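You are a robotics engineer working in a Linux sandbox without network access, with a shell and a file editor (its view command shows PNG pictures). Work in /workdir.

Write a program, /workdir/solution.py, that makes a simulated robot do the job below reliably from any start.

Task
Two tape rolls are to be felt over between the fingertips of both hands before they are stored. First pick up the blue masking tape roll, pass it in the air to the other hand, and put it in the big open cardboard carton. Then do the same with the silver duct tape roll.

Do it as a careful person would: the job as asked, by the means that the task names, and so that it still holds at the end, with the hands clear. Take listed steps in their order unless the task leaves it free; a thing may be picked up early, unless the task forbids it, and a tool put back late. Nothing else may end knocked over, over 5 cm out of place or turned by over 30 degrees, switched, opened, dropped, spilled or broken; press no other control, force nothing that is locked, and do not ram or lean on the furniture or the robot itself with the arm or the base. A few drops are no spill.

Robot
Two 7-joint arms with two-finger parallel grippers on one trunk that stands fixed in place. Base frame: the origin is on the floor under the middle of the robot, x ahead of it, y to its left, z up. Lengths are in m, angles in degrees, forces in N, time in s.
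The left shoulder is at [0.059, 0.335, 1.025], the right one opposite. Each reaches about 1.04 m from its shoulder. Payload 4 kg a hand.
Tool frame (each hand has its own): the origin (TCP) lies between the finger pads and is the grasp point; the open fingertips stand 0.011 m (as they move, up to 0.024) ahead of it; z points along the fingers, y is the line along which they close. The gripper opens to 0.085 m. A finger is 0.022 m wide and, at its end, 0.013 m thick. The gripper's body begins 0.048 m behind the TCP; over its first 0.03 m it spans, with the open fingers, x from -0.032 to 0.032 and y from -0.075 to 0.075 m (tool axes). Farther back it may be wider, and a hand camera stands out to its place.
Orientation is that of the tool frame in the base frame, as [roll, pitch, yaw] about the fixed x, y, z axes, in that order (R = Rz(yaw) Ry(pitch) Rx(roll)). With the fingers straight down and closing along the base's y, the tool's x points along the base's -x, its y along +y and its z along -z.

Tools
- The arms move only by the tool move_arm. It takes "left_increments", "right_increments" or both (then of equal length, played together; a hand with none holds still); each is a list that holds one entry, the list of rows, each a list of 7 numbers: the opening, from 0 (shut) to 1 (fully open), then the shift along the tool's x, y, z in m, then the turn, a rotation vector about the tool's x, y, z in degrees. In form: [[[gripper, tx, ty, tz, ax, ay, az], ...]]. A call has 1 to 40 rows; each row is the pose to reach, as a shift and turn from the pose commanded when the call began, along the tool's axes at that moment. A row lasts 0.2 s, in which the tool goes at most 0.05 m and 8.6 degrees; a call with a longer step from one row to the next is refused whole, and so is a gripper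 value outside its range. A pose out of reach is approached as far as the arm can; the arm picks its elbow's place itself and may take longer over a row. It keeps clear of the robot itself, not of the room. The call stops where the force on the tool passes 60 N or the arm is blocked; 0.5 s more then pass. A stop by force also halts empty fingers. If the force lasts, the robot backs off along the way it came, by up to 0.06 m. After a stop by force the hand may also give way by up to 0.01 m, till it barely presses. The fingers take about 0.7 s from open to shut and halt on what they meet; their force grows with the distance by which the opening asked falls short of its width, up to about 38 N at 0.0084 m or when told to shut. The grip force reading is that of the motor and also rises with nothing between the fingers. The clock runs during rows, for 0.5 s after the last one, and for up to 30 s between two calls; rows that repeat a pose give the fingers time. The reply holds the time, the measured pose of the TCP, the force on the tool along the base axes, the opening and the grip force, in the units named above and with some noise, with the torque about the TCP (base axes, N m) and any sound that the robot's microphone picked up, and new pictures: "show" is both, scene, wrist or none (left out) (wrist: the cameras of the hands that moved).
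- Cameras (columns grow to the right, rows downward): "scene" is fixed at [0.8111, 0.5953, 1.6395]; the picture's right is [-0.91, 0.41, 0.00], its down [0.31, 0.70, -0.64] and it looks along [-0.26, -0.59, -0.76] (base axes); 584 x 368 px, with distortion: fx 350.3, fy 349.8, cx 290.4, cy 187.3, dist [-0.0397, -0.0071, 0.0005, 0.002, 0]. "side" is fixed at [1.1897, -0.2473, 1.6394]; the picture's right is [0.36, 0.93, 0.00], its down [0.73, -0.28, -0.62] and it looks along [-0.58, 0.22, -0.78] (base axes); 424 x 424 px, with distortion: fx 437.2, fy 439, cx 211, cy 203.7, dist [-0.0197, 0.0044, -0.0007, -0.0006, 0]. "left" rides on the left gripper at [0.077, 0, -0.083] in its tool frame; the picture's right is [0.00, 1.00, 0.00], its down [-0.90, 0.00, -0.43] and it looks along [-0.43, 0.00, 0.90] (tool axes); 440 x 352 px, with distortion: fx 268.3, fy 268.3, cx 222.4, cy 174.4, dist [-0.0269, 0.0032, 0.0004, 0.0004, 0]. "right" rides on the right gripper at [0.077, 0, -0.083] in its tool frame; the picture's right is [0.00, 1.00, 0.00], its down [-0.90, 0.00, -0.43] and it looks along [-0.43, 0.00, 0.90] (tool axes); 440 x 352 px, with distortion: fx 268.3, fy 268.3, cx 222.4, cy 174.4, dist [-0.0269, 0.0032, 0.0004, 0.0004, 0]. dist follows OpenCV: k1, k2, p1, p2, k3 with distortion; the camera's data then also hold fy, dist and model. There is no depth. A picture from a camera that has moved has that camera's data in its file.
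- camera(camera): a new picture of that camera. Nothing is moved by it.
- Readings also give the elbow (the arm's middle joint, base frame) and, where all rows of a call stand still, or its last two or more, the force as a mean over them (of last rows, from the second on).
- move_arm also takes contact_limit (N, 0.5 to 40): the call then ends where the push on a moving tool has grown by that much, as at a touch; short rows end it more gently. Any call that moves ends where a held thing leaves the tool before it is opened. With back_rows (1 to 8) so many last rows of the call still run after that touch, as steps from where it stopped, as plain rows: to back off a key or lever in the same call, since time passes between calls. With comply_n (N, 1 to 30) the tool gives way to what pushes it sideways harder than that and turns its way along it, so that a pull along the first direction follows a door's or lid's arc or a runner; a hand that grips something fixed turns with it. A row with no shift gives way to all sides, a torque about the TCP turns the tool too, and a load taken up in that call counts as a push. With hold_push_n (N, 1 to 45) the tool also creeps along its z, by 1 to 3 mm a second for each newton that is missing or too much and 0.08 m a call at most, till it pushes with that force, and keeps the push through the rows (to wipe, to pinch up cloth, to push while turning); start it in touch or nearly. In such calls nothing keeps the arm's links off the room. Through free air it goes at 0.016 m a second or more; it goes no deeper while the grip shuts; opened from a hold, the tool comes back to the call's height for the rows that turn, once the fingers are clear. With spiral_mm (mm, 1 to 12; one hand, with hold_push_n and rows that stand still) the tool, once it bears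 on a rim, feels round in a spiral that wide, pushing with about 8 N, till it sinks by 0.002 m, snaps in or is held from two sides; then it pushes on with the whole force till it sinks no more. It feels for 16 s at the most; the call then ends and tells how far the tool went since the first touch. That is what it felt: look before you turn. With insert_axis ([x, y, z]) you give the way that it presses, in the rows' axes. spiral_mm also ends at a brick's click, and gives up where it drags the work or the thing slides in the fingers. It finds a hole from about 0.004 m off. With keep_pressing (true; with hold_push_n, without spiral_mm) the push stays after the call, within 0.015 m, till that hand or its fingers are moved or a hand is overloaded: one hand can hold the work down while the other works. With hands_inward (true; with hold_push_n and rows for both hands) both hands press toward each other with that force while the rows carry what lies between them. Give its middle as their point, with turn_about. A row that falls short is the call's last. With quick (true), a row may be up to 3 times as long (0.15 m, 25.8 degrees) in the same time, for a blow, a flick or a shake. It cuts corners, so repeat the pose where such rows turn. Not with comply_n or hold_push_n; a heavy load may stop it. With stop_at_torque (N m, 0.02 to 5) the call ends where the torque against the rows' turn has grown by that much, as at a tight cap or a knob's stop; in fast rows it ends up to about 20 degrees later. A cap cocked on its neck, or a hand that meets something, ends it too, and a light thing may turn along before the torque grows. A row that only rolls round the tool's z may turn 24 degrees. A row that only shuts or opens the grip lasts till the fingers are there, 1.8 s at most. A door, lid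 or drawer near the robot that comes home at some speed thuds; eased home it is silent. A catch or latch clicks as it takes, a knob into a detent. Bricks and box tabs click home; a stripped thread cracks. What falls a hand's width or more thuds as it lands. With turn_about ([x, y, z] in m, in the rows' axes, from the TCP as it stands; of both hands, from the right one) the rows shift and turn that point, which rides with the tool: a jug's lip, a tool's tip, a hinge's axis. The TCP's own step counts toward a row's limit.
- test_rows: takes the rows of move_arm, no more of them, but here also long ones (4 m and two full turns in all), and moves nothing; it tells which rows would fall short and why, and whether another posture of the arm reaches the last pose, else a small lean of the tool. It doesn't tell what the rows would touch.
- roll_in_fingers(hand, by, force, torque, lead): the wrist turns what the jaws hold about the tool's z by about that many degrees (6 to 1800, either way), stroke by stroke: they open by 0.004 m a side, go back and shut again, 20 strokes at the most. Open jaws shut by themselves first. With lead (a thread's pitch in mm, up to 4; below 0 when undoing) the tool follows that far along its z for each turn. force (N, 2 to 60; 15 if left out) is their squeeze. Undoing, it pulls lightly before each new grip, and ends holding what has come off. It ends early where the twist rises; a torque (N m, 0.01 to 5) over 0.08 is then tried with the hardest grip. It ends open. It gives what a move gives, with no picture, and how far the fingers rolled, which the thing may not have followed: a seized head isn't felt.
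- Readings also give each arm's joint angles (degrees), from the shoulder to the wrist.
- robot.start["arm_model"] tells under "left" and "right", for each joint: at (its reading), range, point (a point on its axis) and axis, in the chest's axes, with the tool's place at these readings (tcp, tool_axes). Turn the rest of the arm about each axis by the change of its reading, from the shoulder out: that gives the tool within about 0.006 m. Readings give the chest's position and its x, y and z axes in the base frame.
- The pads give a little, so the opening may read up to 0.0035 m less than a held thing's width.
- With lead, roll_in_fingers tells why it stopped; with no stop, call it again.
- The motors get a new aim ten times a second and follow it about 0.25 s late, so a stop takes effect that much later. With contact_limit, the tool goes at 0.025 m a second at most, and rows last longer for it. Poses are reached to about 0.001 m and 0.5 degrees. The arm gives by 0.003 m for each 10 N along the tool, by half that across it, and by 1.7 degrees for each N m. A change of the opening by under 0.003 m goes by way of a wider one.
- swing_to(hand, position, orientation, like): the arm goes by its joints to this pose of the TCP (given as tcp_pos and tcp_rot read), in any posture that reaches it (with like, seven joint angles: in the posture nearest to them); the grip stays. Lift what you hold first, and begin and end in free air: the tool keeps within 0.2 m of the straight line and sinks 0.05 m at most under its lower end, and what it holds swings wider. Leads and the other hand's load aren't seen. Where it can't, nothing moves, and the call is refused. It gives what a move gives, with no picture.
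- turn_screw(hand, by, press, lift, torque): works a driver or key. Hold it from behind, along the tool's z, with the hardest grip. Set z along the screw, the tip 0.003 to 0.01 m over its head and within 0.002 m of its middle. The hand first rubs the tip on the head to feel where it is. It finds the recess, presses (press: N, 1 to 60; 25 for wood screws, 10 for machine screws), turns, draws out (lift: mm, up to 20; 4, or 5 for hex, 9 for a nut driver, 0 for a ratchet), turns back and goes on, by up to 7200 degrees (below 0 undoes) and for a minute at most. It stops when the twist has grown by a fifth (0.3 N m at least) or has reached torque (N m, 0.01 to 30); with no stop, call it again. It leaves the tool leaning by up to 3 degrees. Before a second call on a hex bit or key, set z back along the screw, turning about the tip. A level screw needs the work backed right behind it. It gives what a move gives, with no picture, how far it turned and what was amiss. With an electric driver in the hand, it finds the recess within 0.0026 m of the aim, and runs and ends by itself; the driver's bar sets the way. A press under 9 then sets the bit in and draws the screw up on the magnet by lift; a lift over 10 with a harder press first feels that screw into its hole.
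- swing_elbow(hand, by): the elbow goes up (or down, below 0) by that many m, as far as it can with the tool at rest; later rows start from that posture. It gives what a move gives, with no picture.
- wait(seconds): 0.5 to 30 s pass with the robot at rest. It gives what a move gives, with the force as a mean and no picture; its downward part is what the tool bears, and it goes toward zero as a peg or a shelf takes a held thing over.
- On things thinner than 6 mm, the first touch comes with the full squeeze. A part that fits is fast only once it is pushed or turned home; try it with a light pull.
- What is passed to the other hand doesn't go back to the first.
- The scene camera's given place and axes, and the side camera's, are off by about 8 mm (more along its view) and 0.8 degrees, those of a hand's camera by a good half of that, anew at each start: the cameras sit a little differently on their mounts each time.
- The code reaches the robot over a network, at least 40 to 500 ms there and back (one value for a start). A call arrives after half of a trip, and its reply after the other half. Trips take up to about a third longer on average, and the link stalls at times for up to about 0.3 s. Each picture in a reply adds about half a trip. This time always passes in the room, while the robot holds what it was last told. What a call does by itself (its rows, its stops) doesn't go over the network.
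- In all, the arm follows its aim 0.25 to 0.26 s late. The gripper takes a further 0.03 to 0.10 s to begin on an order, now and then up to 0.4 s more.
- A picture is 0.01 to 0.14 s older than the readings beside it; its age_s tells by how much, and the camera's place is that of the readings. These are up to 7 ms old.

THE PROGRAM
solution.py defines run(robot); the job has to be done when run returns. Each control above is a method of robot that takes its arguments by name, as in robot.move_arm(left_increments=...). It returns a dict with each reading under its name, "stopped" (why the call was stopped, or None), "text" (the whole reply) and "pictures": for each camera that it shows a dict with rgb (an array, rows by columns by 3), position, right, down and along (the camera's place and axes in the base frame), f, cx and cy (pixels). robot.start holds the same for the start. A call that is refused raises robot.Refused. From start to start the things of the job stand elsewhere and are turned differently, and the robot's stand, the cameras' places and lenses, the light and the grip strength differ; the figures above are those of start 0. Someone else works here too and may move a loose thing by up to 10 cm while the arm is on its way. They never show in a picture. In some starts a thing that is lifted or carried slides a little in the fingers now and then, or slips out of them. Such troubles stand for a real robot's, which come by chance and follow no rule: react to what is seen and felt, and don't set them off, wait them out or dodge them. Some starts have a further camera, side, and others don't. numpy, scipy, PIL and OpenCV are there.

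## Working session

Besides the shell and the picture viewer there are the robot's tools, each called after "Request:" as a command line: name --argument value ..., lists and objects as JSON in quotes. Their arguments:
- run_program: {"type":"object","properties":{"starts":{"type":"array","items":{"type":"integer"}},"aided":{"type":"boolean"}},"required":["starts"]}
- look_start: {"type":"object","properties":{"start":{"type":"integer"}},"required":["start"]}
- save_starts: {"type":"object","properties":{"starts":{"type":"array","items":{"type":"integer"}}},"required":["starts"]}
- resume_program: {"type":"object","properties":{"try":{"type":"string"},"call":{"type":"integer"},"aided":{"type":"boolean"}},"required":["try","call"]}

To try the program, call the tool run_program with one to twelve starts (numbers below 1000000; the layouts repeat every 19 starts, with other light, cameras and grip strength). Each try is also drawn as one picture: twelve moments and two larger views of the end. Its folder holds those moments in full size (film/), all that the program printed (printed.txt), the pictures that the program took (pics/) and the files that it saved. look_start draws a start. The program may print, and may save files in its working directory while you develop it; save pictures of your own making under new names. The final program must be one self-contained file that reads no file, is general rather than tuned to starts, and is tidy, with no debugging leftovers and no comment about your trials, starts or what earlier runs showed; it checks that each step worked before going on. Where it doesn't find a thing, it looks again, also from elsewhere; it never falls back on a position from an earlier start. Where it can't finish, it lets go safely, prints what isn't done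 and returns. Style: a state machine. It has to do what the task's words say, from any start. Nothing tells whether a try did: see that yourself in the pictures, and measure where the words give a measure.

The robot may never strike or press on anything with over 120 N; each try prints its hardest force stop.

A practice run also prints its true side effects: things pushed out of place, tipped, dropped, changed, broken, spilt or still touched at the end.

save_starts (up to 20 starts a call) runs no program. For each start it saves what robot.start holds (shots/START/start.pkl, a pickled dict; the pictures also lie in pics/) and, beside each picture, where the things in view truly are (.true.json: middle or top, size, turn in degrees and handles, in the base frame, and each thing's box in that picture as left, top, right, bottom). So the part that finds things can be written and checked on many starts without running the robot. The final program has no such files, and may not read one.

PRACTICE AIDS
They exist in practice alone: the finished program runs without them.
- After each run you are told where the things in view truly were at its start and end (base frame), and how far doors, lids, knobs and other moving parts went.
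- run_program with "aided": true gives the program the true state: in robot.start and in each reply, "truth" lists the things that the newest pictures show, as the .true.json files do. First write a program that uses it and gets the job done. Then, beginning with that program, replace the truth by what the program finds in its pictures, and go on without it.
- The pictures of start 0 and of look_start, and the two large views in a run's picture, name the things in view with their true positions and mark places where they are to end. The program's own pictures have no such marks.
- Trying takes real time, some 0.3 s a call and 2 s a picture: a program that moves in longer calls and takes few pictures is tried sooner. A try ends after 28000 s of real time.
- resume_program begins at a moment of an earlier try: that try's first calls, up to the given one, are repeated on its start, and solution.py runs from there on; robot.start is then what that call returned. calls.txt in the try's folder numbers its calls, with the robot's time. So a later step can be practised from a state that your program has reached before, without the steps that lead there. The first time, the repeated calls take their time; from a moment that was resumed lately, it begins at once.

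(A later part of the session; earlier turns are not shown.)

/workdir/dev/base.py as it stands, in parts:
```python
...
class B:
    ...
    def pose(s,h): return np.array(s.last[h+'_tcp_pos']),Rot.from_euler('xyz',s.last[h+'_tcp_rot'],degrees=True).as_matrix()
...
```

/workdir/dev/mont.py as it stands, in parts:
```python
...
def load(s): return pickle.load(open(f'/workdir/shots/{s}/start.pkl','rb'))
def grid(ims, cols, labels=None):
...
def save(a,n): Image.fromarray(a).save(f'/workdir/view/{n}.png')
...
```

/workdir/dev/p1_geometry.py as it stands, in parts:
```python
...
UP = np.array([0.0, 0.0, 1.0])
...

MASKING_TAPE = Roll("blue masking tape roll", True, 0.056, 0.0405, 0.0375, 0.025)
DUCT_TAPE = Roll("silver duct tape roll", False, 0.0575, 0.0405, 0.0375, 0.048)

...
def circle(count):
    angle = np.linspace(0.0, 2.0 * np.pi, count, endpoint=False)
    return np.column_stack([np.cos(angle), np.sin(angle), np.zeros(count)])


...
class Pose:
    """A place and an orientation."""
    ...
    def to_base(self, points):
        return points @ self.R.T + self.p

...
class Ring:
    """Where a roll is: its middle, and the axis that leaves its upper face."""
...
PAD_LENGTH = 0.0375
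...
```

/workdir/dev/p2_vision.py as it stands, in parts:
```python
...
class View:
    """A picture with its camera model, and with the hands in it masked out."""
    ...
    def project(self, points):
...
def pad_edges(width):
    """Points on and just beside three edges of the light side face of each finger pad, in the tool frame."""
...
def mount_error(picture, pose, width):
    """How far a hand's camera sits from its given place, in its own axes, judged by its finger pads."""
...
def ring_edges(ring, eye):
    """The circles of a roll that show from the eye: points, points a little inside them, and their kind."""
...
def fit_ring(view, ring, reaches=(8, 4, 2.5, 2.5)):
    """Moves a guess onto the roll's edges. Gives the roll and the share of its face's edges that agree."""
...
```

```bash
cd /workdir && cat dev/p2_vision.py && cat dev/base.py && cat dev/mont.py
```

```text
# -------------------------------------------------------------------- pictures

class View:
    """A picture with its camera model, and with the hands in it masked out."""

    def __init__(self, picture, mount_error=np.zeros(3), hands=()):
        axes = np.column_stack([picture["right"], picture["down"], picture["along"]])
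        self.pose = Pose(np.asarray(picture["position"], float) + axes @ mount_error, axes)
        self.focal = np.array([picture["f"], picture.get("fy", picture["f"])])
        self.centre = np.array([picture["cx"], picture["cy"]])
        self.dist = np.asarray(picture.get("dist", np.zeros(5)), float)
        self.rgb = cv2.GaussianBlur(np.asarray(picture["rgb"], np.float32)[..., :3], (0, 0), 0.7) + 8.0
        self.light = np.log(self.rgb.mean(axis=2))
        self.warmth = np.log(self.rgb[..., 0] / self.rgb[..., 2])
        self.clear = np.ones(self.light.shape, np.float32)
        for pose, width in hands:
            for block in hand_blocks(width):
                self._hide(pose.to_base(block_points(block, 0.02)))

    def _hide(self, points):
        points = points[self.pose.to_own(points)[:, 2] > 0.03]
        if len(points) >= 3:
            hull = cv2.convexHull(np.round(self.project(points)).astype(np.int32))
            cv2.fillConvexPoly(self.clear, hull, 0.0)
            cv2.polylines(self.clear, [hull], True, 0.0, 7)

    def project(self, points):
        own = self.pose.to_own(points)
        flat = own[..., :2] / np.maximum(own[..., 2:], 1e-3)
        x, y = flat[..., 0], flat[..., 1]
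        k1, k2, p1, p2, k3 = self.dist
        r2 = np.minimum(x * x + y * y, 2.0)
        radial = 1.0 + r2 * (k1 + r2 * (k2 + r2 * k3))
        xy = np.clip(x * y, -1.0, 1.0)
        bent = np.stack([x * radial + 2 * p1 * xy + p2 * (r2 + 2 * np.minimum(x * x, 2.0)),
                         y * radial + 2 * p2 * xy + p1 * (r2 + 2 * np.minimum(y * y, 2.0))], axis=-1)
        return np.clip(bent * self.focal + self.centre, -5000.0, 5000.0)

    def rays(self, pixels):
        matrix = np.array([[self.focal[0], 0, self.centre[0]], [0, self.focal[1], self.centre[1]], [0, 0, 1]])
        flat = cv2.undistortPoints(np.asarray(pixels, float).reshape(-1, 1, 2), matrix, self.dist)[:, 0]
        return unit(np.column_stack([flat, np.ones(len(flat))]) @ self.pose.R.T)

    def sees(self, pixels):
        return sample(self.clear, pixels, cv2.BORDER_CONSTANT) > 0.99


def sample(image, pixels, border=cv2.BORDER_REPLICATE):
    """The image's values at these pixels."""
    flat = pixels.reshape(-1, 2).astype(np.float32)
    padded = np.resize(flat, (-(-len(flat) // 1024), 1024, 2))
    values = cv2.remap(image, padded, None, cv2.INTER_LINEAR, borderMode=border)
    return values.reshape((-1,) + image.shape[2:])[:len(flat)].reshape(pixels.shape[:-1] + image.shape[2:])


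def grid_around(middle, reach, step):
    """All points of a regular grid; reach and step are given for each dimension."""
    lines = [m + s * np.arange(-round(r / s), round(r / s) + 1) for m, r, s in zip(middle, reach, step)]
    return np.stack(np.meshgrid(*lines, indexing="ij"), axis=-1).reshape(-1, len(lines))


def pad_edges(width):
    """Points on and just beside three edges of the light side face of each finger pad, in the tool frame."""
    tip, gap = fingertip(width), 0.0005
    inner, outer, rear = width / 2, width / 2 + PAD_THICKNESS, tip - PAD_LENGTH
    on, beside = [], []
    for side in (-1, 1):
        for start, end, inward in (((inner, rear + 0.002), (inner, tip - 0.005), (gap, 0)),
                                   ((outer, rear + 0.002), (outer, tip - 0.014), (-gap, 0)),
                                   ((inner + 0.001, rear), (outer - 0.001, rear), (0, gap))):
            line = np.column_stack([np.full(6, PAD_HALF_WIDTH), np.linspace(start, end, 6)])
            on.append((line + (0, *inward)) * (1, side, 1))
            beside.append((line - (0, *inward)) * (1, side, 1))
    return np.array(on), np.array(beside)


def mount_error(picture, pose, width):
    """How far a hand's camera sits from its given place, in its own axes, judged by its finger pads."""
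    view = View(picture)
    on, beside = (pose.to_base(points) for points in pad_edges(width))
    dark = np.minimum(view.light, np.percentile(view.light, 75) - 0.3)
    error = np.zeros(3)
    for reach, step, blur in (((0.014, 0.014, 0.02), 0.001, 1.0), ((0.0015,) * 3, 0.00025, 0.3)):
        light = cv2.GaussianBlur(dark, (0, 0), blur)
        errors = grid_around(error, reach, (step,) * 3)
        shift = (errors @ view.pose.R.T)[:, None, None]
        contrast = sample(light, view.project(on - shift)) - sample(light, view.project(beside - shift))
        edges = np.tanh(contrast / 0.3).mean(axis=2)
        score = (edges.mean(axis=1) + edges.min(axis=1)) / 2
        error = errors[score.argmax()]
    return error, score.max()


# --------------------------------------------------------------- finding a roll

def ring_edges(ring, eye):
    """The circles of a roll that show from the eye: points, points a little inside them, and their kind."""
    roll, spokes = ring.roll, circle(72) @ tipped_to(ring.axis).T
    half = ring.axis * roll.height / 2
    circles = [(roll.core, half), (roll.outer, half), (roll.bore, -half), (roll.outer, -half)]
    points = np.array([ring.middle + lift + spokes * radius for radius, lift in circles])
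    sight = eye - points[2]
    exit_points = points[2] + sight * (roll.height / np.maximum(sight @ ring.axis, 1e-6))[:, None]
    shows = np.ones(points.shape[:2], bool)
    shows[2] = np.linalg.norm(exit_points - ring.middle - half, axis=1) < roll.bore - 0.002
    shows[3] = np.sum(unit(eye - points[3]) * spokes, axis=1) > 0.15
    return points, np.roll(points, -1, axis=1) - np.roll(points, 1, axis=1), shows


def edge_strength(roll, inside, beyond):
    """How well the colours on the two sides of each of a roll's circles suit it."""
    mean = (inside + beyond) / 2
    change = (inside - beyond) / mean.mean(axis=-1, keepdims=True)
    warmer = (inside[..., 0] - inside[..., 2] - beyond[..., 0] + beyond[..., 2]) / mean.mean(axis=-1)
    lighter = change.mean(axis=-1)
    strength = np.hypot(warmer, lighter)
    strength[0] = warmer[0]
    if roll.blue:
        strength[3] = -warmer[3]
    return strength


def match_edges(view, ring, reach):
    """For each point of the roll's circles, the best edge within reach: its pixel, its normal, its weight."""
    points, tangents, shows = ring_edges(ring, view.pose.p)
    pixels = view.project(points)
    along = unit(view.project(points + 0.01 * tangents) - pixels + 1e-9)
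    normals = np.stack([along[..., 1], -along[..., 0]], axis=-1)
    middles = view.project(points.mean(axis=1, keepdims=True))
    normals *= np.sign(np.sum(normals * (pixels - middles), axis=-1, keepdims=True))
    offsets = np.arange(-reach - 1.0, reach + 1.01, 0.25)
    line = pixels[:, :, None] + normals[:, :, None] * offsets[:, None]
    colours = sample(view.rgb, line)
    strength = edge_strength(ring.roll, colours[:, :, :-8], colours[:, :, 8:])
    strength *= view.sees(line[:, :, 4:-4])
    offsets = offsets[4:-4]
    best = np.argmax(strength * (1.0 - 0.3 * (offsets / reach) ** 2), axis=2)
    found = np.take_along_axis(strength, best[..., None], axis=2)[..., 0]
    shows &= view.sees(pixels)
    weight = np.clip((found - 0.03) / 0.07, 0.0, 1.0) * shows * (np.abs(offsets[best]) < reach)
    return pixels + normals * offsets[best][..., None], normals, weight, shows


def fit_ring(view, ring, reaches=(8, 4, 2.5, 2.5)):
    """Moves a guess onto the roll's edges. Gives the roll and the share of its face's edges that agree."""
    for reach in reaches:
        edges, normals, weight, shows = match_edges(view, ring, reach)
        weight[2:] *= 0.6
        frame = tipped_to(ring.axis)

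        def moved(change, start=ring):
            return Ring(start.roll, start.middle + change[:3], unit(start.axis + frame[:, :2] @ change[3:] * 20))

        def misses(change, start=ring):
            points = ring_edges(start, view.pose.p)[0] - start.middle
            turned = tipped_to(frame.T @ moved(change).axis)
            points = points @ frame @ turned.T @ frame.T + start.middle + change[:3]
            return np.sum((view.project(points) - edges) * normals, axis=-1)

        change = least_squares(lambda c: np.append((misses(c) * weight).ravel(), c * 100), np.zeros(5),
                               loss="cauchy", f_scale=reach / 4, x_scale=0.001, diff_step=None, max_nfev=12).x
        agree = (np.abs(misses(change)) < 1.2) & (weight > 0.3)
        ring = moved(change)
    return ring, agree.sum(axis=1) / np.maximum(shows.sum(axis=1), 1), shows.mean(axis=1)


import numpy as np, cv2, pickle
from scipy.spatial.transform import Rotation as Rot
def rot(axis, deg): return Rot.from_rotvec(np.radians(deg)*np.asarray(axis,float)/np.linalg.norm(axis)).as_matrix()
def frame(z,y):
    z=np.asarray(z,float); z=z/np.linalg.norm(z); y=np.asarray(y,float); y=y-z*(y@z); y/=np.linalg.norm(y)
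    return np.column_stack([np.cross(y,z),y,z])
DOWN=frame([0,0,-1],[0,1,0])
class B:
    def __init__(s,robot):
        s.r=robot; s.last=robot.start; s.g={'left':1.,'right':1.}; s.cmd={h:s.pose(h) for h in s.g}; s.log=[]
    def pose(s,h): return np.array(s.last[h+'_tcp_pos']),Rot.from_euler('xyz',s.last[h+'_tcp_rot'],degrees=True).as_matrix()
    def rows(s,h,p,R,g,v=0.04,w=7,n=None):
        p0,R0=s.cmd[h]; t=R0.T@(np.asarray(p)-p0); a=np.degrees(Rot.from_matrix(R0.T@R).as_rotvec())
        n=n or int(min(40,max(1,np.ceil(np.linalg.norm(t)/v),np.ceil(np.linalg.norm(a)/w))))
        return [[float(g)]+[float(x) for x in np.r_[t,a]*k/n] for k in range(1,n+1)]
    def go(s,h,p=None,R=None,g=None,v=0.04,w=7,**kw):
        p=s.cmd[h][0] if p is None else np.asarray(p,float); R=s.cmd[h][1] if R is None else R; g=s.g[h] if g is None else g
        s.g[h]=g
        s.last=s.r.move_arm(**{h+'_increments':[s.rows(h,p,R,g,v,w)]},**kw)
        q,Q=s.pose(h); e=np.linalg.norm(q-p); a=np.degrees(Rot.from_matrix(Q.T@R).magnitude())
        s.cmd[h]=(q,Q) if s.last['stopped'] or e>0.006 or a>3 else (p,R)
        LOG(f"t={s.last['time']:.1f} {h} p={np.round(q,4)} err={e:.4f},{a:.1f} w={s.last[h+'_gripper_width']} gf={s.last[h+'_grasp_force']} F={s.last[h+'_wrist_force']} T={s.last[h+'_ft_torque']} j={s.last[h+'_joint angles']} stop={s.last['stopped']}")
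        return s.last
    def test(s,h,p,R,g=None):
        return s.r.test_rows(**{h+'_increments':[s.rows(h,p,R,s.g[h] if g is None else g)]})
    def snap(s,c,tag=''):
        r=s.r.camera(camera=c); s.log.append(dict(tag=tag,cam=c,pic=r['pictures'][c],poses={h:s.pose(h) for h in s.g},w={h:s.last[h+'_gripper_width'] for h in s.g},truth=r.get('truth')))
        return r
    def dump(s): pickle.dump(s.log,open('log.pkl','wb'))
def LOG(*a):
    with open('log.txt','a') as f: print(*a,file=f)
def lean(yaw,th):
    f=np.array([np.cos(np.radians(yaw)),np.sin(np.radians(yaw)),0]); up=np.array([0,0,1.]); t=np.radians(th)
    z=f*np.sin(t)-up*np.cos(t); x=f*np.cos(t)+up*np.sin(t)
    return np.column_stack([x,np.cross(z,x),z]),f
import pickle, numpy as np, cv2, sys
from PIL import Image
def load(s): return pickle.load(open(f'/workdir/shots/{s}/start.pkl','rb'))
def grid(ims, cols, labels=None):
    h=max(i.shape[0] for i in ims); w=max(i.shape[1] for i in ims)
    rows=(len(ims)+cols-1)//cols
    out=np.zeros((rows*h,cols*w,3),np.uint8)
    for k,i in enumerate(ims):
        i=np.ascontiguousarray(i).copy()
        if i.ndim==2: i=np.dstack([i]*3)
        if labels: cv2.putText(i,str(labels[k]),(4,16),0,0.55,(255,255,0),2)
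        out[k//cols*h:k//cols*h+i.shape[0],k%cols*w:k%cols*w+i.shape[1]]=i
    return out
def save(a,n): Image.fromarray(a).save(f'/workdir/view/{n}.png')
if __name__=='__main__':
    for n,r in enumerate([range(0,9),range(9,19)]):
        save(grid([load(s)['pictures']['scene']['rgb'] for s in r],3,list(r)),f'scenes{n}')
```

```bash
cd /workdir && cat solution.py | sed -n '/^def run/,$p' | head -150; cat dev/t3.py
```

```text
def run(robot):
    b=B(robot)
    def truth(name,cam='side'):
        for c in ('scene','left','right'):
            r=robot.camera(camera=c)
            for t in r['truth']:
                if t['name']==name: LOG('   TRUE',name,t.get('centre',t.get('top')),t.get('tilt'),t['yaw']); return t
        LOG('   not seen',name)
    def held(h): return b.last[h+'_gripper_width']>0.008
    b.go('left',[0.55,0.25,1.0],lean(-120,20)[0]); b.go('right',[0.55,-0.2,1.05],lean(120,20)[0])
    for k,(name,h) in enumerate((('masking tape',0.025),('duct tape',0.048))):
        t=truth(name); c=np.array(t['centre'])
        yaw=-30
        R,f=lean(yaw,TH); up=np.array([0,0,1.])
        above=0.004 if k==0 else -0.001
        side=1
        def at(c,R,f,side): return c+up*(h/2+above)-0.005*f-side*0.046*R[:,1]
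        for _ in range(2):
            c=np.array(truth(name)['centre'])
            b.go('left',at(c,R,f,side)+0.15*up,R,g=0.6); b.snap('left','above '+name)
            c=np.array(truth(name)['centre'])
            b.go('left',at(c,R,f,side)+0.06*up); b.snap('left','near '+name)
            c=np.array(truth(name)['centre'])
            b.go('left',at(c,R,f,side),v=0.015)
            b.go('left',g=0.); b.snap('left','shut '+name)
            if held('left'): break
            b.go('left',b.cmd['left'][0]+0.1*up)
        b.go('left',at(c,R,f,side)+0.08*up,v=0.02); b.snap('left','lifted '+name); truth(name)
        if not held('left'): LOG('LOST lift'); break
        H=np.array([0.62,0.18,0.81])
        RL,fL=lean(-90,TH); RR,fR=lean(90,TH)
        b.go('left',at(H,RL,fL,side),RL); b.snap('left','turned '+name); c=np.array(truth(name)['centre'])
        if not held('left'): LOG('LOST turn'); break
        pR=at(c,RR,fR,side)
        b.go('right',pR-0.15*RR[:,2],RR,g=0.55); b.snap('right','facing '+name)
        b.go('right',pR-0.06*RR[:,2]); b.snap('right','facing near '+name); truth(name)
        if not held('left'): LOG('LOST wait'); break
        LOG(b.test('right',pR,RR)['text'])
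        b.go('right',pR,v=0.005,contact_limit=5); LOG(b.last['left_wrist_force'],b.last['left_elbow'],b.last['right_elbow'])
        b.go('right',g=0.); b.snap('right','both '+name); b.snap('side','both '+name); b.snap('scene','both '+name); truth(name)
        b.go('left',g=0.5); LOG(b.last['right_wrist_force'])
        b.go('left',b.cmd['left'][0]-0.1*RL[:,2],v=0.02);  b.snap('right','passed '+name); truth(name)
        if not held('right'): LOG('LOST pass'); break
        b.go('left',[0.55,0.35,1.0])
        q=np.array([0.6,0.05+0.0*k,0.71+h/2+0.025*k])
        b.go('right',at(q,RR,fR,side)+0.06*up,v=0.02); truth(name)
        b.go('right',at(q,RR,fR,side)-0.01*up,v=0.005,contact_limit=4)
        b.go('right',g=0.5)
        b.go('right',[0.55,-0.1,1.05],v=0.03); truth(name)
    b.go('left',[0.35,0.25,1.1],DOWN); b.go('right',[0.35,-0.25,1.1],DOWN)
    b.dump()
import sys,time; sys.path.insert(0,'dev')
from mont import *
exec(open('dev/p1_geometry.py').read()+open('dev/p2_vision.py').read())
def hp(d,h): return Pose(np.array(d[h+'_tcp_pos']),Rotation.from_euler('xyz',d[h+'_tcp_rot'],degrees=True).as_matrix())
for T in (0.0065,0.007,0.0075):
  PAD_THICKNESS=T
  E=[]
  for s in range(0,19,2):
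    d=load(s)
    for h in('left','right'):
      e,sc=mount_error(d['pictures'][h],hp(d,h),0.0853); E.append(np.r_[e*1000,sc])
  E=np.array(E); print(T,E.mean(0).round(2),E.std(0).round(2),E[:,3].min().round(2))
# radial colour profile on close-ups
d=load(0); e,_=mount_error(d['pictures']['left'],hp(d,'left'),0.0853)
L=pickle.load(open('runs/003_start0/log.pkl','rb'))
for l in L:
    if l['tag'].split()[0] in('above','near') :
        roll=MASKING_TAPE if 'mask' in l['tag'] else DUCT_TAPE
        t=[t for t in l['truth'] if t['name'] in l['tag']][0]
        v=View(l['pic'],e,[(Pose(*l['poses']['left']),l['w']['left'])])
        r,q,sh=fit_ring(v,Ring(roll,np.array(t['centre']),UP))
        print(l['tag'],((r.middle-t['centre'])*1000).round(1),round(r.tilt,1),q.round(2),sh.round(2))
        if 'near' in l['tag']:
          rs=np.arange(0.034,0.060,0.0005)
          P=r.middle+r.axis*roll.height/2+rs[:,None,None]*(circle(72)@tipped_to(r.axis).T); px=v.project(P); ok=v.sees(px).all(0)
          W=np.median(sample(v.warmth,px)[:,ok],1); Lg=np.median(sample(v.light,px)[:,ok],1)
          print(' '.join('%.1f:%.2f/%.2f'%(a*1000,b,c) for a,b,c in zip(rs,W,Lg) if a<0.0425 or a>0.0535))
```

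```bash
cd /workdir && cat > dev/t4.py <<'E'
import sys,time; sys.path.insert(0,'dev')
from mont import *
import glob
for f in sorted(glob.glob('runs/*/log.pkl')):
    L=pickle.load(open(f,'rb')); print(f,[(l['tag'],l['cam'][0]) for l in L][:30])
L=pickle.load(open('runs/003_start0/log.pkl','rb'))
ims=[l['pic']['rgb'] for l in L if l['tag'].split()[0]=='near']
save(grid([cv2.resize(i,None,fx=1.6,fy=1.6,interpolation=cv2.INTER_CUBIC) for i in ims[:2]],2),'a')
print(L[0]['truth'][:3])
E
python dev/t4.py | cut -c1-700
```

```text
runs/002_start0/log.pkl [('', 'r'), ('', 'r'), ('', 'r'), ('', 'r'), ('', 'r'), ('', 'r')]
runs/003_start0/log.pkl [('above masking tape', 'l'), ('near masking tape', 'l'), ('shut masking tape', 'l'), ('lifted masking tape', 'l'), ('turned masking tape', 'l'), ('facing masking tape', 'r'), ('facing near masking tape', 'r'), ('both masking tape', 'r'), ('both masking tape', 's'), ('passed masking tape', 'r'), ('over masking tape', 'r'), ('placed masking tape', 'r'), ('above duct tape', 'l'), ('near duct tape', 'l'), ('shut duct tape', 'l'), ('lifted duct tape', 'l'), ('turned duct tape', 'l'), ('facing duct tape', 'r'), ('facing near duct tape', 'r'), ('both duct tape', 'r'), ('both duct tape', 's'), ('passed duct tape', 'r'), ('over duct tape', 'r'), ('placed duct tape', 'r')]
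runs/004_start1/log.pkl [('above masking tape', 'l'), ('near masking tape', 'l'), ('shut masking tape', 'l'), ('lifted masking tape', 'l'), ('turned masking tape', 'l'), ('facing masking tape', 'r'), ('facing near masking tape', 'r'), ('both masking tape', 'r'), ('both masking tape', 's'), ('passed masking tape', 'r'), ('over masking tape', 'r'), ('placed masking tape', 'r'), ('above duct tape', 'l'), ('near duct tape', 'l'), ('shut duct tape', 'l'), ('lifted duct tape', 'l'), ('turned duct tape', 'l'), ('facing duct tape', 'r'), ('facing near duct tape', 'r'), ('both duct tape', 'r'), ('both duct tape', 's'), ('passed duct tape', 'r'), ('over duct tape', 'r'), ('placed duct tape', 'r'), ('e
runs/004_start2/log.pkl [('above masking tape', 'l'), ('near masking tape', 'l'), ('shut masking tape', 'l'), ('lifted masking tape', 'l'), ('end', 's')]
runs/004_start3/log.pkl [('above masking tape', 'l'), ('near masking tape', 'l'), ('shut masking tape', 'l'), ('lifted masking tape', 'l'), ('turned masking tape', 'l'), ('facing masking tape', 'r'), ('facing near masking tape', 'r'), ('both masking tape', 'r'), ('both masking tape', 's'), ('passed masking tape', 'r'), ('over masking tape', 'r'), ('placed masking tape', 'r'), ('above duct tape', 'l'), ('near duct tape', 'l'), ('shut duct tape', 'l'), ('lifted duct tape', 'l'), ('turned duct tape', 'l'), ('facing duct tape', 'r'), ('facing near duct tape', 'r'), ('both duct tape', 'r'), ('both duct tape', 's'), ('passed duct tape', 'r'), ('over duct tape', 'r'), ('placed duct tape', 'r'), ('e
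runs/004_start4/log.pkl [('above masking tape', 'l'), ('near masking tape', 'l'), ('shut masking tape', 'l'), ('lifted masking tape', 'l'), ('turned masking tape', 'l'), ('facing masking tape', 'r'), ('facing near masking tape', 'r'), ('both masking tape', 'r'), ('both masking tape', 's'), ('passed masking tape', 'r'), ('over masking tape', 'r'), ('placed masking tape', 'r'), ('above duct tape', 'l'), ('near duct tape', 'l'), ('shut duct tape', 'l'), ('lifted duct tape', 'l'), ('turned duct tape', 'l'), ('facing duct tape', 'r'), ('facing near duct tape', 'r'), ('both duct tape', 'r'), ('both duct tape', 's'), ('passed duct tape', 'r'), ('over duct tape', 'r'), ('placed duct tape', 'r'), ('e
runs/004_start5/log.pkl [('above masking tape', 'l'), ('near masking tape', 'l'), ('shut masking tape', 'l'), ('lifted masking tape', 'l'), ('turned masking tape', 'l'), ('facing masking tape', 'r'), ('facing near masking tape', 'r'), ('both masking tape', 'r'), ('both masking tape', 's'), ('passed masking tape', 'r'), ('over masking tape', 'r'), ('placed masking tape', 'r'), ('above duct tape', 'l'), ('near duct tape', 'l'), ('shut duct tape', 'l'), ('lifted duct tape', 'l'), ('turned duct tape', 'l'), ('facing duct tape', 'r'), ('facing near duct tape', 'r'), ('both duct tape', 'r'), ('both duct tape', 's'), ('passed duct tape', 'r'), ('over duct tape', 'r'), ('placed duct tape', 'r'), ('e
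runs/004_start6/log.pkl [('above masking tape', 'l'), ('near masking tape', 'l'), ('shut masking tape', 'l'), ('lifted masking tape', 'l'), ('turned masking tape', 'l'), ('facing masking tape', 'r'), ('facing near masking tape', 'r'), ('both masking tape', 'r'), ('both masking tape', 's'), ('passed masking tape', 'r'), ('over masking tape', 'r'), ('placed masking tape', 'r'), ('above duct tape', 'l'), ('near duct tape', 'l'), ('shut duct tape', 'l'), ('lifted duct tape', 'l'), ('turned duct tape', 'l'), ('facing duct tape', 'r'), ('facing near duct tape', 'r'), ('both duct tape', 'r'), ('both duct tape', 's'), ('passed duct tape', 'r'), ('over duct tape', 'r'), ('placed duct tape', 'r'), ('e
runs/004_start7/log.pkl [('above masking tape', 'l'), ('near masking tape', 'l'), ('shut masking tape', 'l'), ('lifted masking tape', 'l'), ('turned masking tape', 'l'), ('facing masking tape', 'r'), ('facing near masking tape', 'r'), ('both masking tape', 'r'), ('both masking tape', 's'), ('passed masking tape', 'r'), ('over masking tape', 'r'), ('placed masking tape', 'r'), ('above duct tape', 'l'), ('near duct tape', 'l'), ('shut duct tape', 'l'), ('lifted duct tape', 'l'), ('end', 's')]
runs/004_start8/log.pkl [('above masking tape', 'l'), ('near masking tape', 'l'), ('shut masking tape', 'l'), ('lifted masking tape', 'l'), ('turned masking tape', 'l'), ('facing masking tape', 'r'), ('facing near masking tape', 'r'), ('both masking tape', 'r'), ('both masking tape', 's'), ('passed masking tape', 'r'), ('over masking tape', 'r'), ('placed masking tape', 'r'), ('above duct tape', 'l'), ('near duct tape', 'l'), ('shut duct tape', 'l'), ('lifted duct tape', 'l'), ('turned duct tape', 'l'), ('end', 's')]
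runs/005_start0/log.pkl [('above masking tape', 'l'), ('near masking tape', 'l'), ('shut masking tape', 'l'), ('lifted masking tape', 'l')]
runs/006_start0/log.pkl [('above masking tape', 'l'), ('near masking tape', 'l'), ('shut masking tape', 'l'), ('lifted masking tape', 'l'), ('turned masking tape', 'l'), ('facing masking tape', 'r'), ('facing near masking tape', 'r'), ('both masking tape', 'r'), ('both masking tape', 's'), ('both masking tape', 's'), ('passed masking tape', 'r'), ('above duct tape', 'l'), ('near duct tape', 'l'), ('shut duct tape', 'l'), ('lifted duct tape', 'l'), ('turned duct tape', 'l'), ('facing duct tape', 'r'), ('facing near duct tape', 'r'), ('both duct tape', 'r'), ('both duct tape', 's'), ('both duct tape', 's'), ('passed duct tape', 'r')]
[{'name': 'masking tape', 'centre': [0.627, 0.144, 0.722], 'size': [0.112, 0.112, 0.025], 'yaw': 86.0, 'tilt': 0, 'foot_top_z': [0.71, 0.735]}, {'name': 'carton', 'top': [0.664, -0.269, 0.716], 'size': [0.271, 0.201], 'yaw': 83.0}, {'name': 'duct tape', 'centre': [0.673, 0.316, 0.734], 'size': [0.115, 0.115, 0.048], 'yaw': 76.0, 'tilt': 0, 'foot_top_z': [0.71, 0.758]}]
```

View /workdir/view/a.png

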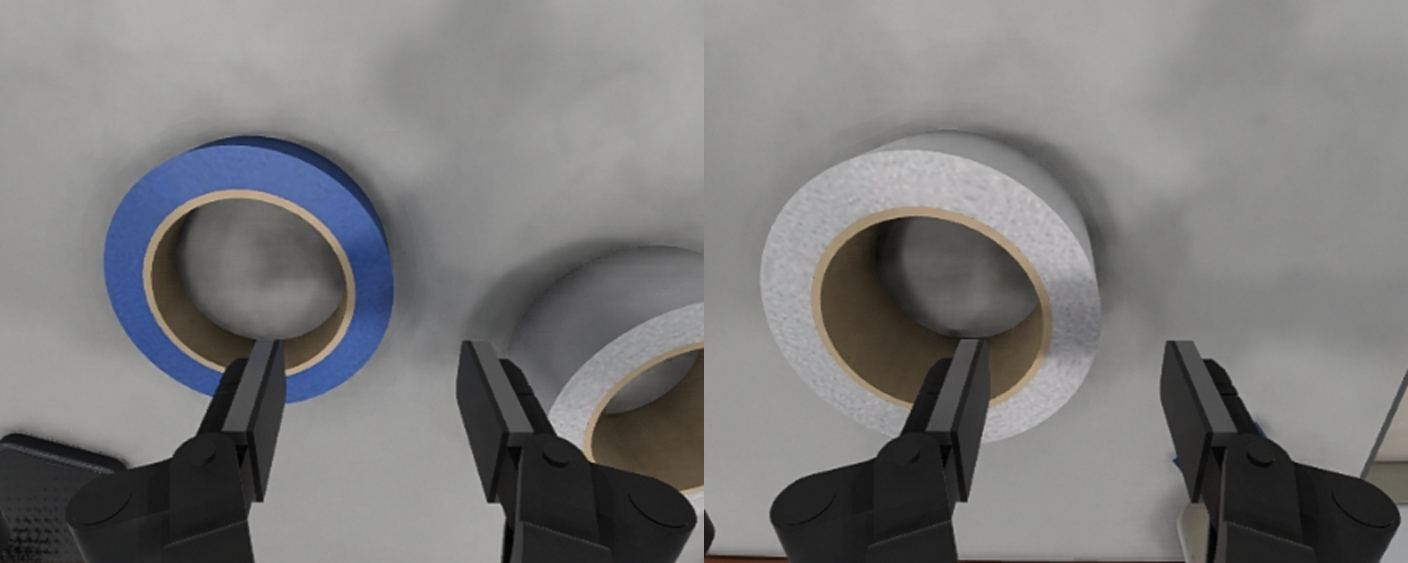

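```bash
cd /workdir && sed -i 's/0.056, 0.0405, 0.0375/0.056, 0.041, 0.038/; s/0.0575, 0.0405, 0.0375/0.0575, 0.041, 0.038/; s/^PAD_THICKNESS = .*/PAD_THICKNESS = 0.0065/' dev/p1_geometry.py && cat > dev/t4.py <<'E'
import sys,time; sys.path.insert(0,'dev')
from mont import *
exec(open('dev/p1_geometry.py').read()+open('dev/p2_vision.py').read())
def hp(d,h): return Pose(np.array(d[h+'_tcp_pos']),Rotation.from_euler('xyz',d[h+'_tcp_rot'],degrees=True).as_matrix())
d=load(0); e,sc=mount_error(d['pictures']['left'],hp(d,'left'),0.0853); print(e,sc)
L=pickle.load(open('runs/003_start0/log.pkl','rb'))
ims=[]
def draw(im,v,P,c,k):
    for p in v.project(P.reshape(-1,3)): cv2.circle(im,(int((p[0]+.5)*k),int((p[1]+.5)*k)),1,c,-1)
for l in L:
    if l['tag'].split()[0] in('near',) :
        roll=MASKING_TAPE if 'mask' in l['tag'] else DUCT_TAPE
        t=[t for t in l['truth'] if t['name'] in l['tag']][0]
        v=View(l['pic'],e,[(Pose(*l['poses']['left']),l['w']['left'])])
        g=Ring(roll,np.array(t['centre']),UP)
        r,q,sh=fit_ring(v,g)
        print(l['tag'],((r.middle-t['centre'])*1000).round(1),round(r.tilt,1),q.round(2),sh.round(2))
        k=2;im=cv2.resize(l['pic']['rgb'],None,fx=k,fy=k,interpolation=cv2.INTER_CUBIC)
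        for ring,c in((g,(255,0,0)),(r,(0,255,0))):
            P,_,s=ring_edges(ring,v.pose.p); draw(im,v,P[s],c,k)
        on,be=pad_edges(l['w']['left']); draw(im,v,Pose(*l['poses']['left']).to_base(on),(255,255,0),k)
        ims.append(im[100:,:760])
save(grid(ims,2),'a')
E
python dev/t4.py | cut -c1-700
```

```text
[ 0.00625 -0.0075  -0.01775] 0.39961645
near masking tape [-5.8  5.9  8.6] 10.7 [0.21 0.47 0.97 0.  ] [0.86 0.89 0.46 0.26]
near duct tape [-3.9  4.7  7.4] 9.5 [0.08 0.42 0.96 0.26] [0.85 0.83 0.38 0.26]
```

View /workdir/view/a.png

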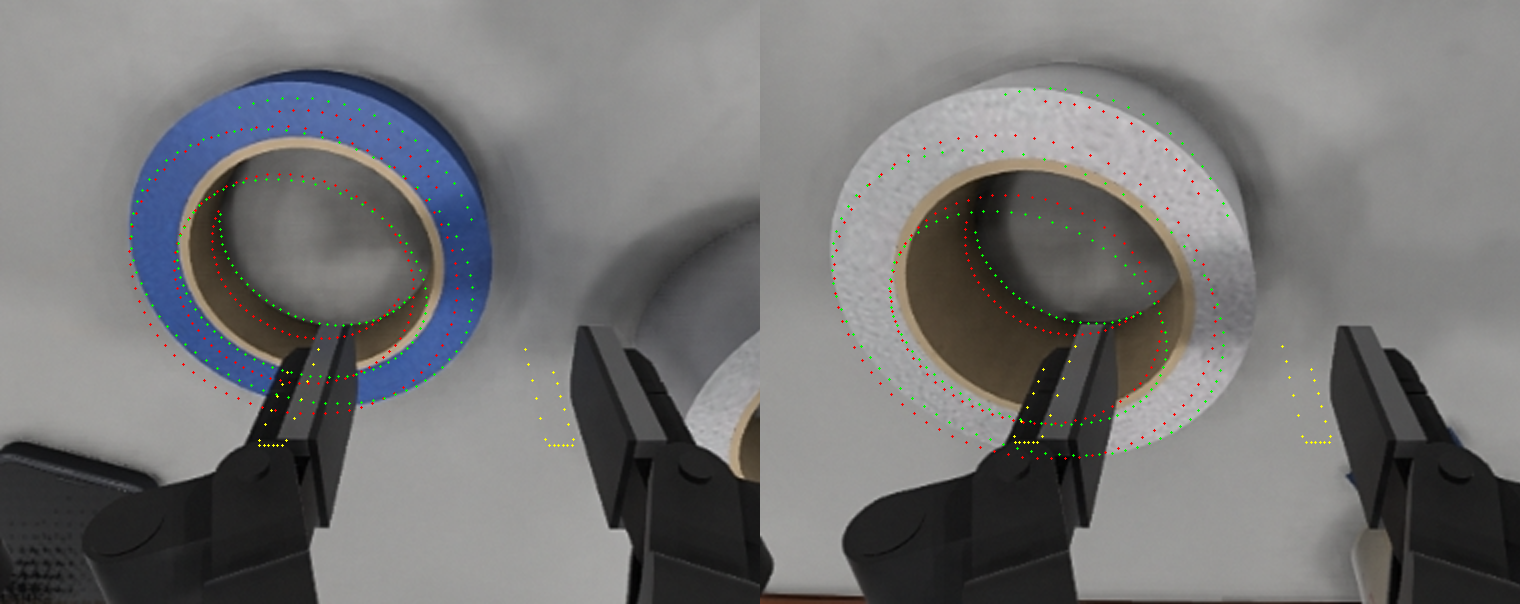

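```bash
cd /workdir && python - <<'E'
s=open('dev/p2_vision.py').read()
s=s.replace("""    dark = np.minimum(view.light, np.percentile(view.light, 75) - 0.3)
""","").replace("cv2.GaussianBlur(dark, (0, 0), blur)","cv2.GaussianBlur(view.light, (0, 0), blur)")
open('dev/p2_vision.py','w').write(s)
E
cat > dev/lib.py <<'E'
import sys,time,glob,json; sys.path.insert(0,'/workdir/dev')
from mont import *
def src(*n): return ''.join(open(f).read() for k in n for f in sorted(glob.glob(f'/workdir/dev/p{k}_*.py')))
def hp(d,h): return Pose(np.array(d[h+'_tcp_pos']),Rotation.from_euler('xyz',d[h+'_tcp_rot'],degrees=True).as_matrix())
def draw(im,v,P,c,k,r=1):
    for p in v.project(np.asarray(P).reshape(-1,3)): cv2.circle(im,(int((p[0]+.5)*k),int((p[1]+.5)*k)),r,c,-1)
def big(rgb,k): return cv2.resize(np.ascontiguousarray(rgb),None,fx=k,fy=k,interpolation=cv2.INTER_CUBIC)
def truth(s):
    T={}
    for f in glob.glob(f'/workdir/shots/{s}/pics/*.true.json'):
        for t in json.load(open(f))['things']: T[t['name']]=t
    return T
E
cat > dev/t4.py <<'E'
exec(open('/workdir/dev/lib.py').read()); exec(src(1,2))
for T,Ln in ((0.006,.0375),(0.0065,.0375),(0.007,.0375),(0.0065,.036),(0.0065,.039)):
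  PAD_THICKNESS=T;PAD_LENGTH=Ln
  E=[];t0=time.time()
  for s in range(0,19):
    d=load(s)
    for h in('left','right'):
      e,sc=mount_error(d['pictures'][h],hp(d,h),0.0853); E.append(np.r_[e*1000,sc])
  E=np.array(E); print(T,Ln,E.mean(0).round(2),E.std(0).round(2),np.sort(E[:,3])[:4].round(2),(time.time()-t0)/38)
PAD_THICKNESS=.0065;PAD_LENGTH=.0375
ims=[]
for s in (0,3,7,13):
    d=load(s);e,sc=mount_error(d['pictures']['left'],hp(d,'left'),0.0853);v=View(d['pictures']['left'],e);k=4
    im=big(np.clip((d['pictures']['left']['rgb']/255.)**.6*255,0,255).astype(np.uint8),k);on,be=pad_edges(.0853);draw(im,v,hp(d,'left').to_base(on),(255,255,0),k);draw(im,v,hp(d,'left').to_base(be),(255,0,0),k)
    c=v.project(hp(d,'left').to_base(on)).reshape(2,-1,2).mean(1)*k
    for x,y in c.astype(int): ims.append(im[y-190:y+160,x-150:x+150])
save(grid(ims,4),'a')
E
python dev/t4.py | cut -c1-700
```

```text
0.006 0.0375 [ 0.38  1.59 -0.8   0.84] [3.13 3.27 5.81 0.08] [0.39 0.73 0.8  0.82] 0.7349191025683754
0.0065 0.0375 [ 1.15 -0.38 -4.05  0.55] [5.15 4.98 7.86 0.12] [0.33 0.34 0.34 0.36] 0.6510842787592035
0.007 0.0375 [ 1.97 -3.64 -9.88  0.34] [ 8.67  5.98 12.13  0.08] [0.21 0.24 0.24 0.25] 0.7156190621225458
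0.0065 0.036 [ 1.27 -0.41 -2.14  0.59] [4.54 4.37 7.46 0.1 ] [0.39 0.39 0.39 0.41] 0.7269054086584794
0.0065 0.039 [ 1.26  0.16 -4.91  0.52] [5.37 5.13 6.66 0.1 ] [0.27 0.3  0.34 0.36] 0.7095764436219868
```

View /workdir/view/a.png

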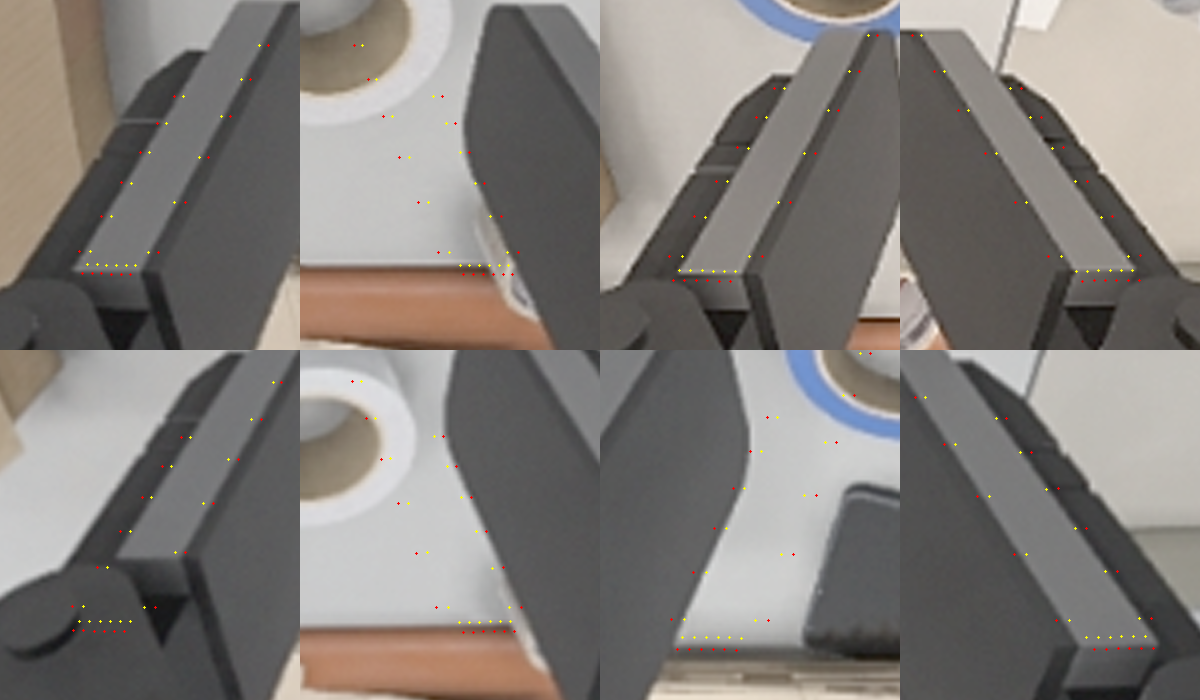

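```bash
cd /workdir && python - <<'E'
s=open('dev/p2_vision.py').read()
s=s.replace("inner, outer, rear = width / 2, width / 2 + PAD_THICKNESS, tip - PAD_LENGTH","inner, outer, rear = width / 2 + PAD_RUBBER, width / 2 + PAD_THICKNESS, tip - PAD_LENGTH")
open('dev/p2_vision.py','w').write(s)
s=open('dev/p1_geometry.py').read()
s=s.replace("PAD_THICKNESS = 0.0065","PAD_RUBBER = 0.0013\nPAD_THICKNESS = 0.0075")
open('dev/p1_geometry.py','w').write(s)
E
cat > dev/t4.py <<'E'
exec(open('/workdir/dev/lib.py').read()); exec(src(1,2))
for Rb,T,Ln in ((.0013,0.0075,.0375),(.0013,0.0071,.0375),(.0013,0.0079,.0375),(.001,0.0072,.0375),(.0016,0.0078,.0375),(.0013,0.0075,.036)):
  PAD_THICKNESS=T;PAD_LENGTH=Ln;PAD_RUBBER=Rb
  E=[];t0=time.time()
  for s in range(0,19):
    d=load(s)
    for h in('left','right'):
      e,sc=mount_error(d['pictures'][h],hp(d,h),0.0853); E.append(np.r_[e*1000,sc])
  E=np.array(E); print(Rb,T,Ln,E.mean(0).round(2),E.std(0).round(2),np.sort(E[:,3])[:4].round(2),(time.time()-t0)/38)
E
python dev/t4.py | cut -c1-700
```

```text
0.0013 0.0075 0.0375 [ 0.1   0.78 -2.82  0.85] [3.12 2.98 5.32 0.04] [0.75 0.78 0.8  0.8 ] 0.704465106913918
0.0013 0.0071 0.0375 [ 0.11  0.94 -2.4   0.93] [3.09 2.97 5.31 0.02] [0.86 0.89 0.9  0.9 ] 0.6980347068686235
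0.0013 0.0079 0.0375 [ 1.2  -0.69 -4.89  0.63] [4.86 5.06 6.16 0.11] [0.33 0.39 0.39 0.4 ] 0.692964892638357
0.001 0.0072 0.0375 [ 0.09  0.99 -2.29  0.84] [3.1  2.96 5.25 0.04] [0.71 0.77 0.78 0.79] 0.785888201312015
0.0016 0.0078 0.0375 [ 0.11  0.57 -3.34  0.86] [3.12 3.02 5.34 0.03] [0.79 0.8  0.8  0.81] 0.8015141298896388
0.0013 0.0075 0.036 [-0.44 -0.35 -2.34  0.84] [3.71 3.88 5.36 0.09] [0.45 0.55 0.79 0.8 ] 0.7374437545475206
```

```bash
cd /workdir && sed -i 's/^PAD_THICKNESS = .*/PAD_THICKNESS = 0.0071/' dev/p1_geometry.py && cat > dev/t4.py <<'E'
exec(open('/workdir/dev/lib.py').read()); exec(src(1,2))
for f in sorted(glob.glob('runs/00[3-6]*/log.pkl')):
  s=int(f.split('start')[1].split('/')[0]); d=load(s)
  e={h:mount_error(d['pictures'][h],hp(d,h),0.0853)[0] for h in('left','right')}
  print(f,(e['left']*1000).round(1),(e['right']*1000).round(1))
  for l in pickle.load(open(f,'rb')):
    if l['tag'].split()[0] in('above','near','placed') :
        roll=MASKING_TAPE if 'mask' in l['tag'] else DUCT_TAPE
        t=[t for t in l['truth'] if t['name'] in l['tag']]
        if not t or t[0]['tilt']>1: continue
        t=t[0]
        v=View(l['pic'],e[l['cam']],[(Pose(*l['poses'][h]),l['w'][h]) for h in e])
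        c=np.array(t['centre']); c[2]+=.0005*(roll.blue); t0=time.time()
        r,q,sh=fit_ring(v,Ring(roll,c,UP))
        print('  %-22s'%l['tag'],'d=%.2f'%np.linalg.norm(c-v.pose.p),((r.middle-c)*1000).round(1),((r.middle-c)@v.pose.R*1000).round(1),round(r.tilt,1),q.round(2),sh.round(2))
print(time.time()-t0)
E
python dev/t4.py | cut -c1-700
```

```text
runs/003_start0/log.pkl [-3.8 -0.2  0. ] [0.2 0.2 0.5]
  above masking tape     d=0.30 [-0.3  0.9 -0.3] [ 0.9 -0.4  0.2] 0.4 [1.   1.   0.81 0.  ] [1.   1.   0.51 0.  ]
  near masking tape      d=0.18 [-0.7  0.5 -0.6] [ 0.5 -0.9  0.2] 0.2 [1. 1. 1. 1.] [0.86 0.89 0.4  0.1 ]
  above duct tape        d=0.29 [-0.   0.7  0.5] [ 0.7  0.2 -0.4] 0.2 [1.   0.99 0.92 0.  ] [1.   1.   0.53 0.  ]
  near duct tape         d=0.17 [ 0.3  0.9 -0.7] [ 0.9 -0.   0.7] 0.3 [1.   0.86 1.   0.  ] [0.85 0.82 0.36 0.1 ]
runs/004_start1/log.pkl [ 5.  -0.8 -2.5] [ 4.8 -0.2  0.8]
  above masking tape     d=0.31 [-0.2  0.4  1. ] [ 0.4  0.3 -1. ] 0.4 [1.   1.   0.68 0.  ] [1.   1.   0.51 0.  ]
  near masking tape      d=0.19 [ 0.3  0.1 -0.3] [0.1 0.2 0.4] 0.2 [1.   1.   0.76 0.75] [0.85 0.88 0.4  0.17]
  above duct tape        d=0.30 [-0.3 -0.   0.2] [-0.  -0.2 -0.3] 0.2 [1.   1.   0.86 0.  ] [1.  1.  0.5 0. ]
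  near duct tape         d=0.18 [ 0.1 -0.  -0.6] [-0.  -0.2  0.6] 0.1 [1.   0.8  0.96 0.18] [0.85 0.83 0.35 0.15]
runs/004_start2/log.pkl [2.  5.2 2.8] [ 3.5  5.  -3.5]
  above masking tape     d=0.36 [-0.9  0.2 -0.2] [ 0.2 -0.9 -0.2] 1.3 [1.   1.   0.83 0.5 ] [1.   0.88 0.49 0.22]
  near masking tape      d=0.31 [-0.7 -0.1 -0.5] [-0.1 -0.9  0.2] 0.9 [1.   1.   0.86 0.67] [0.88 0.86 0.49 0.21]
runs/004_start3/log.pkl [-4.   1.5 -6.8] [ 1.8 -3.8 -6.5]
  above masking tape     d=0.31 [-1.7 -2.   0.8] [-2.  -1.2 -1.5] 0.8 [1.   1.   0.84 0.  ] [1.   1.   0.51 0.  ]
  near masking tape      d=0.19 [-0.5 -0.6  0.2] [-0.6 -0.3 -0.4] 0.7 [1.   0.98 0.93 1.  ] [0.86 0.88 0.4  0.1 ]
  above duct tape        d=0.30 [-1.5 -2.2  1. ] [-2.2 -0.9 -1.6] 0.9 [1.   0.99 0.87 0.  ] [1.   1.   0.53 0.  ]
  near duct tape         d=0.18 [-0.5 -0.8  0.6] [-0.8 -0.2 -0.8] 0.7 [1.   0.79 1.   0.  ] [0.82 0.81 0.36 0.1 ]
runs/004_start4/log.pkl [-4.8  4.  -4.2] [-1.2 -1.8 -0.5]
  above masking tape     d=0.31 [-2.3  2.4  0.6] [ 2.4 -1.8 -1.5] 0.7 [1.   1.   0.79 0.  ] [1.   1.   0.53 0.  ]
  near masking tape      d=0.19 [-1.3  1.1 -0.4] [ 1.1 -1.4 -0.2] 0.4 [1.   1.   0.97 1.  ] [0.86 0.89 0.43 0.06]
  above duct tape        d=0.30 [-1.9  2.2  0.1] [ 2.2 -1.7 -0.9] 0.6 [1.   0.97 0.92 0.  ] [1.   1.   0.53 0.  ]
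  near duct tape         d=0.18 [-0.7  0.9 -0.5] [ 0.9 -0.9  0.1] 0.8 [1.   0.79 1.   0.57] [0.82 0.81 0.35 0.1 ]
runs/004_start5/log.pkl [-1.5  9.8 -0.5] [ 6.  -0.8 -7.2]
  above masking tape     d=0.31 [ 0.  -0.6  1.6] [-0.6  0.7 -1.4] 0.2 [1.   1.   0.79 0.  ] [1.   1.   0.53 0.  ]
  near masking tape      d=0.18 [0.2 0.  1. ] [ 0.   0.6 -0.8] 0.4 [1. 1. 1. 1.] [0.85 0.86 0.39 0.06]
  above duct tape        d=0.30 [ 0.3 -0.4  1. ] [-0.4  0.7 -0.7] 0.2 [1.   0.97 0.89 0.  ] [1.   1.   0.53 0.  ]
  near duct tape         d=0.18 [ 0.3 -0.3  0.7] [-0.3  0.5 -0.5] 0.2 [1.   0.79 1.   0.17] [0.78 0.79 0.36 0.08]
runs/004_start6/log.pkl [ -3.5  -2.  -15.2] [0.8 3.3 3.8]
  above masking tape     d=0.31 [-1.1  0.8  0.7] [ 0.8 -0.7 -1.1] 0.3 [1.   1.   0.81 0.  ] [1.   1.   0.51 0.  ]
  near masking tape      d=0.19 [-0.3  0.4 -0.2] [ 0.4 -0.3  0. ] 0.3 [1.   1.   0.93 0.8 ] [0.86 0.88 0.4  0.14]
  above duct tape        d=0.31 [-0.8  0.5  0. ] [ 0.5 -0.7 -0.4] 0.1 [1.   0.97 0.92 0.  ] [1.   1.   0.51 0.  ]
  near duct tape         d=0.19 [-0.1  0.4 -0.2] [ 0.4 -0.1  0.1] 0.3 [1.   0.78 1.   0.36] [0.86 0.81 0.35 0.15]
runs/004_start7/log.pkl [-1.8  0.8 -3.3] [ 3.5  5.  -0.5]
  above masking tape     d=0.32 [ 1.1 -0.4  1.6] [-0.4  1.7 -1. ] 0.5 [1.   1.   0.81 0.  ] [1.   1.   0.5  0.01]
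  near masking tape      d=0.19 [ 0.7 -0.5  0.4] [-0.5  0.8 -0.1] 0.6 [1.   1.   1.   0.89] [0.85 0.88 0.4  0.12]
  above duct tape        d=0.32 [ 1.  -0.5  1.1] [-0.5  1.3 -0.6] 0.3 [1.   0.99 0.89 0.5 ] [1.   0.97 0.49 0.14]
  near duct tape         d=0.21 [-1.5  1.4  0.6] [ 1.4 -1.1 -1.2] 0.3 [1.   0.88 1.   0.8 ] [0.42 0.57 0.19 0.28]
runs/004_start8/log.pkl [  2.8  -0.5 -10.2] [0.8 2.5 0.2]
  above masking tape     d=0.31 [-0.7  0.8  0.3] [ 0.8 -0.5 -0.6] 0.5 [1.   1.   0.78 0.  ] [1.   1.   0.51 0.  ]
  near masking tape      d=0.20 [-0.1  0.5 -0.3] [ 0.5 -0.2  0.2] 0.2 [1.   0.98 0.97 1.  ] [1.   0.78 0.5  0.21]
  above duct tape        d=0.30 [-0.8  0.7 -0. ] [ 0.7 -0.8 -0.4] 0.2 [1.   0.99 0.92 0.  ] [1.   1.   0.51 0.  ]
  near duct tape         d=0.18 [-0.1  0.2 -0.5] [ 0.2 -0.3  0.4] 0.2 [1.   0.78 1.   0.09] [0.82 0.81 0.33 0.15]
runs/005_start0/log.pkl [-3.8 -0.2  0. ] [0.2 0.2 0.5]
  above masking tape     d=0.28 [-0.9 -0.6  0.3] [ 1.   0.4 -0.4] 0.1 [1.   0.98 0.2  0.  ] [0.62 0.72 0.21 0.  ]
  near masking tape      d=0.19 [-1.1 -0.2  0.9] [ 0.7  0.7 -1. ] 1.1 [1.   0.98 0.64 0.  ] [0.69 0.68 0.31 0.  ]
runs/006_start0/log.pkl [-3.8 -0.2  0. ] [0.2 0.2 0.5]
  above masking tape     d=0.28 [-0.9 -0.7  0.2] [ 1.1  0.4 -0.3] 0.5 [1.   0.98 0.2  0.  ] [0.62 0.72 0.21 0.  ]
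  near masking tape      d=0.20 [-1.1  0.2  0.6] [ 0.4  0.9 -0.7] 1.3 [1.   0.98 0.61 0.  ] [0.71 0.68 0.32 0.  ]
  above duct tape        d=0.29 [-0.6 -2.1 -0. ] [ 2.1 -0.5  0.1] 0.1 [1.  1.  0.7 0. ] [0.64 0.75 0.32 0.  ]
  near duct tape         d=0.20 [-1.2 -1.   0. ] [ 1.5  0.5 -0.1] 0.2 [1.   1.   0.96 0.  ] [0.71 0.72 0.33 0.  ]
0.10908150672912598
```

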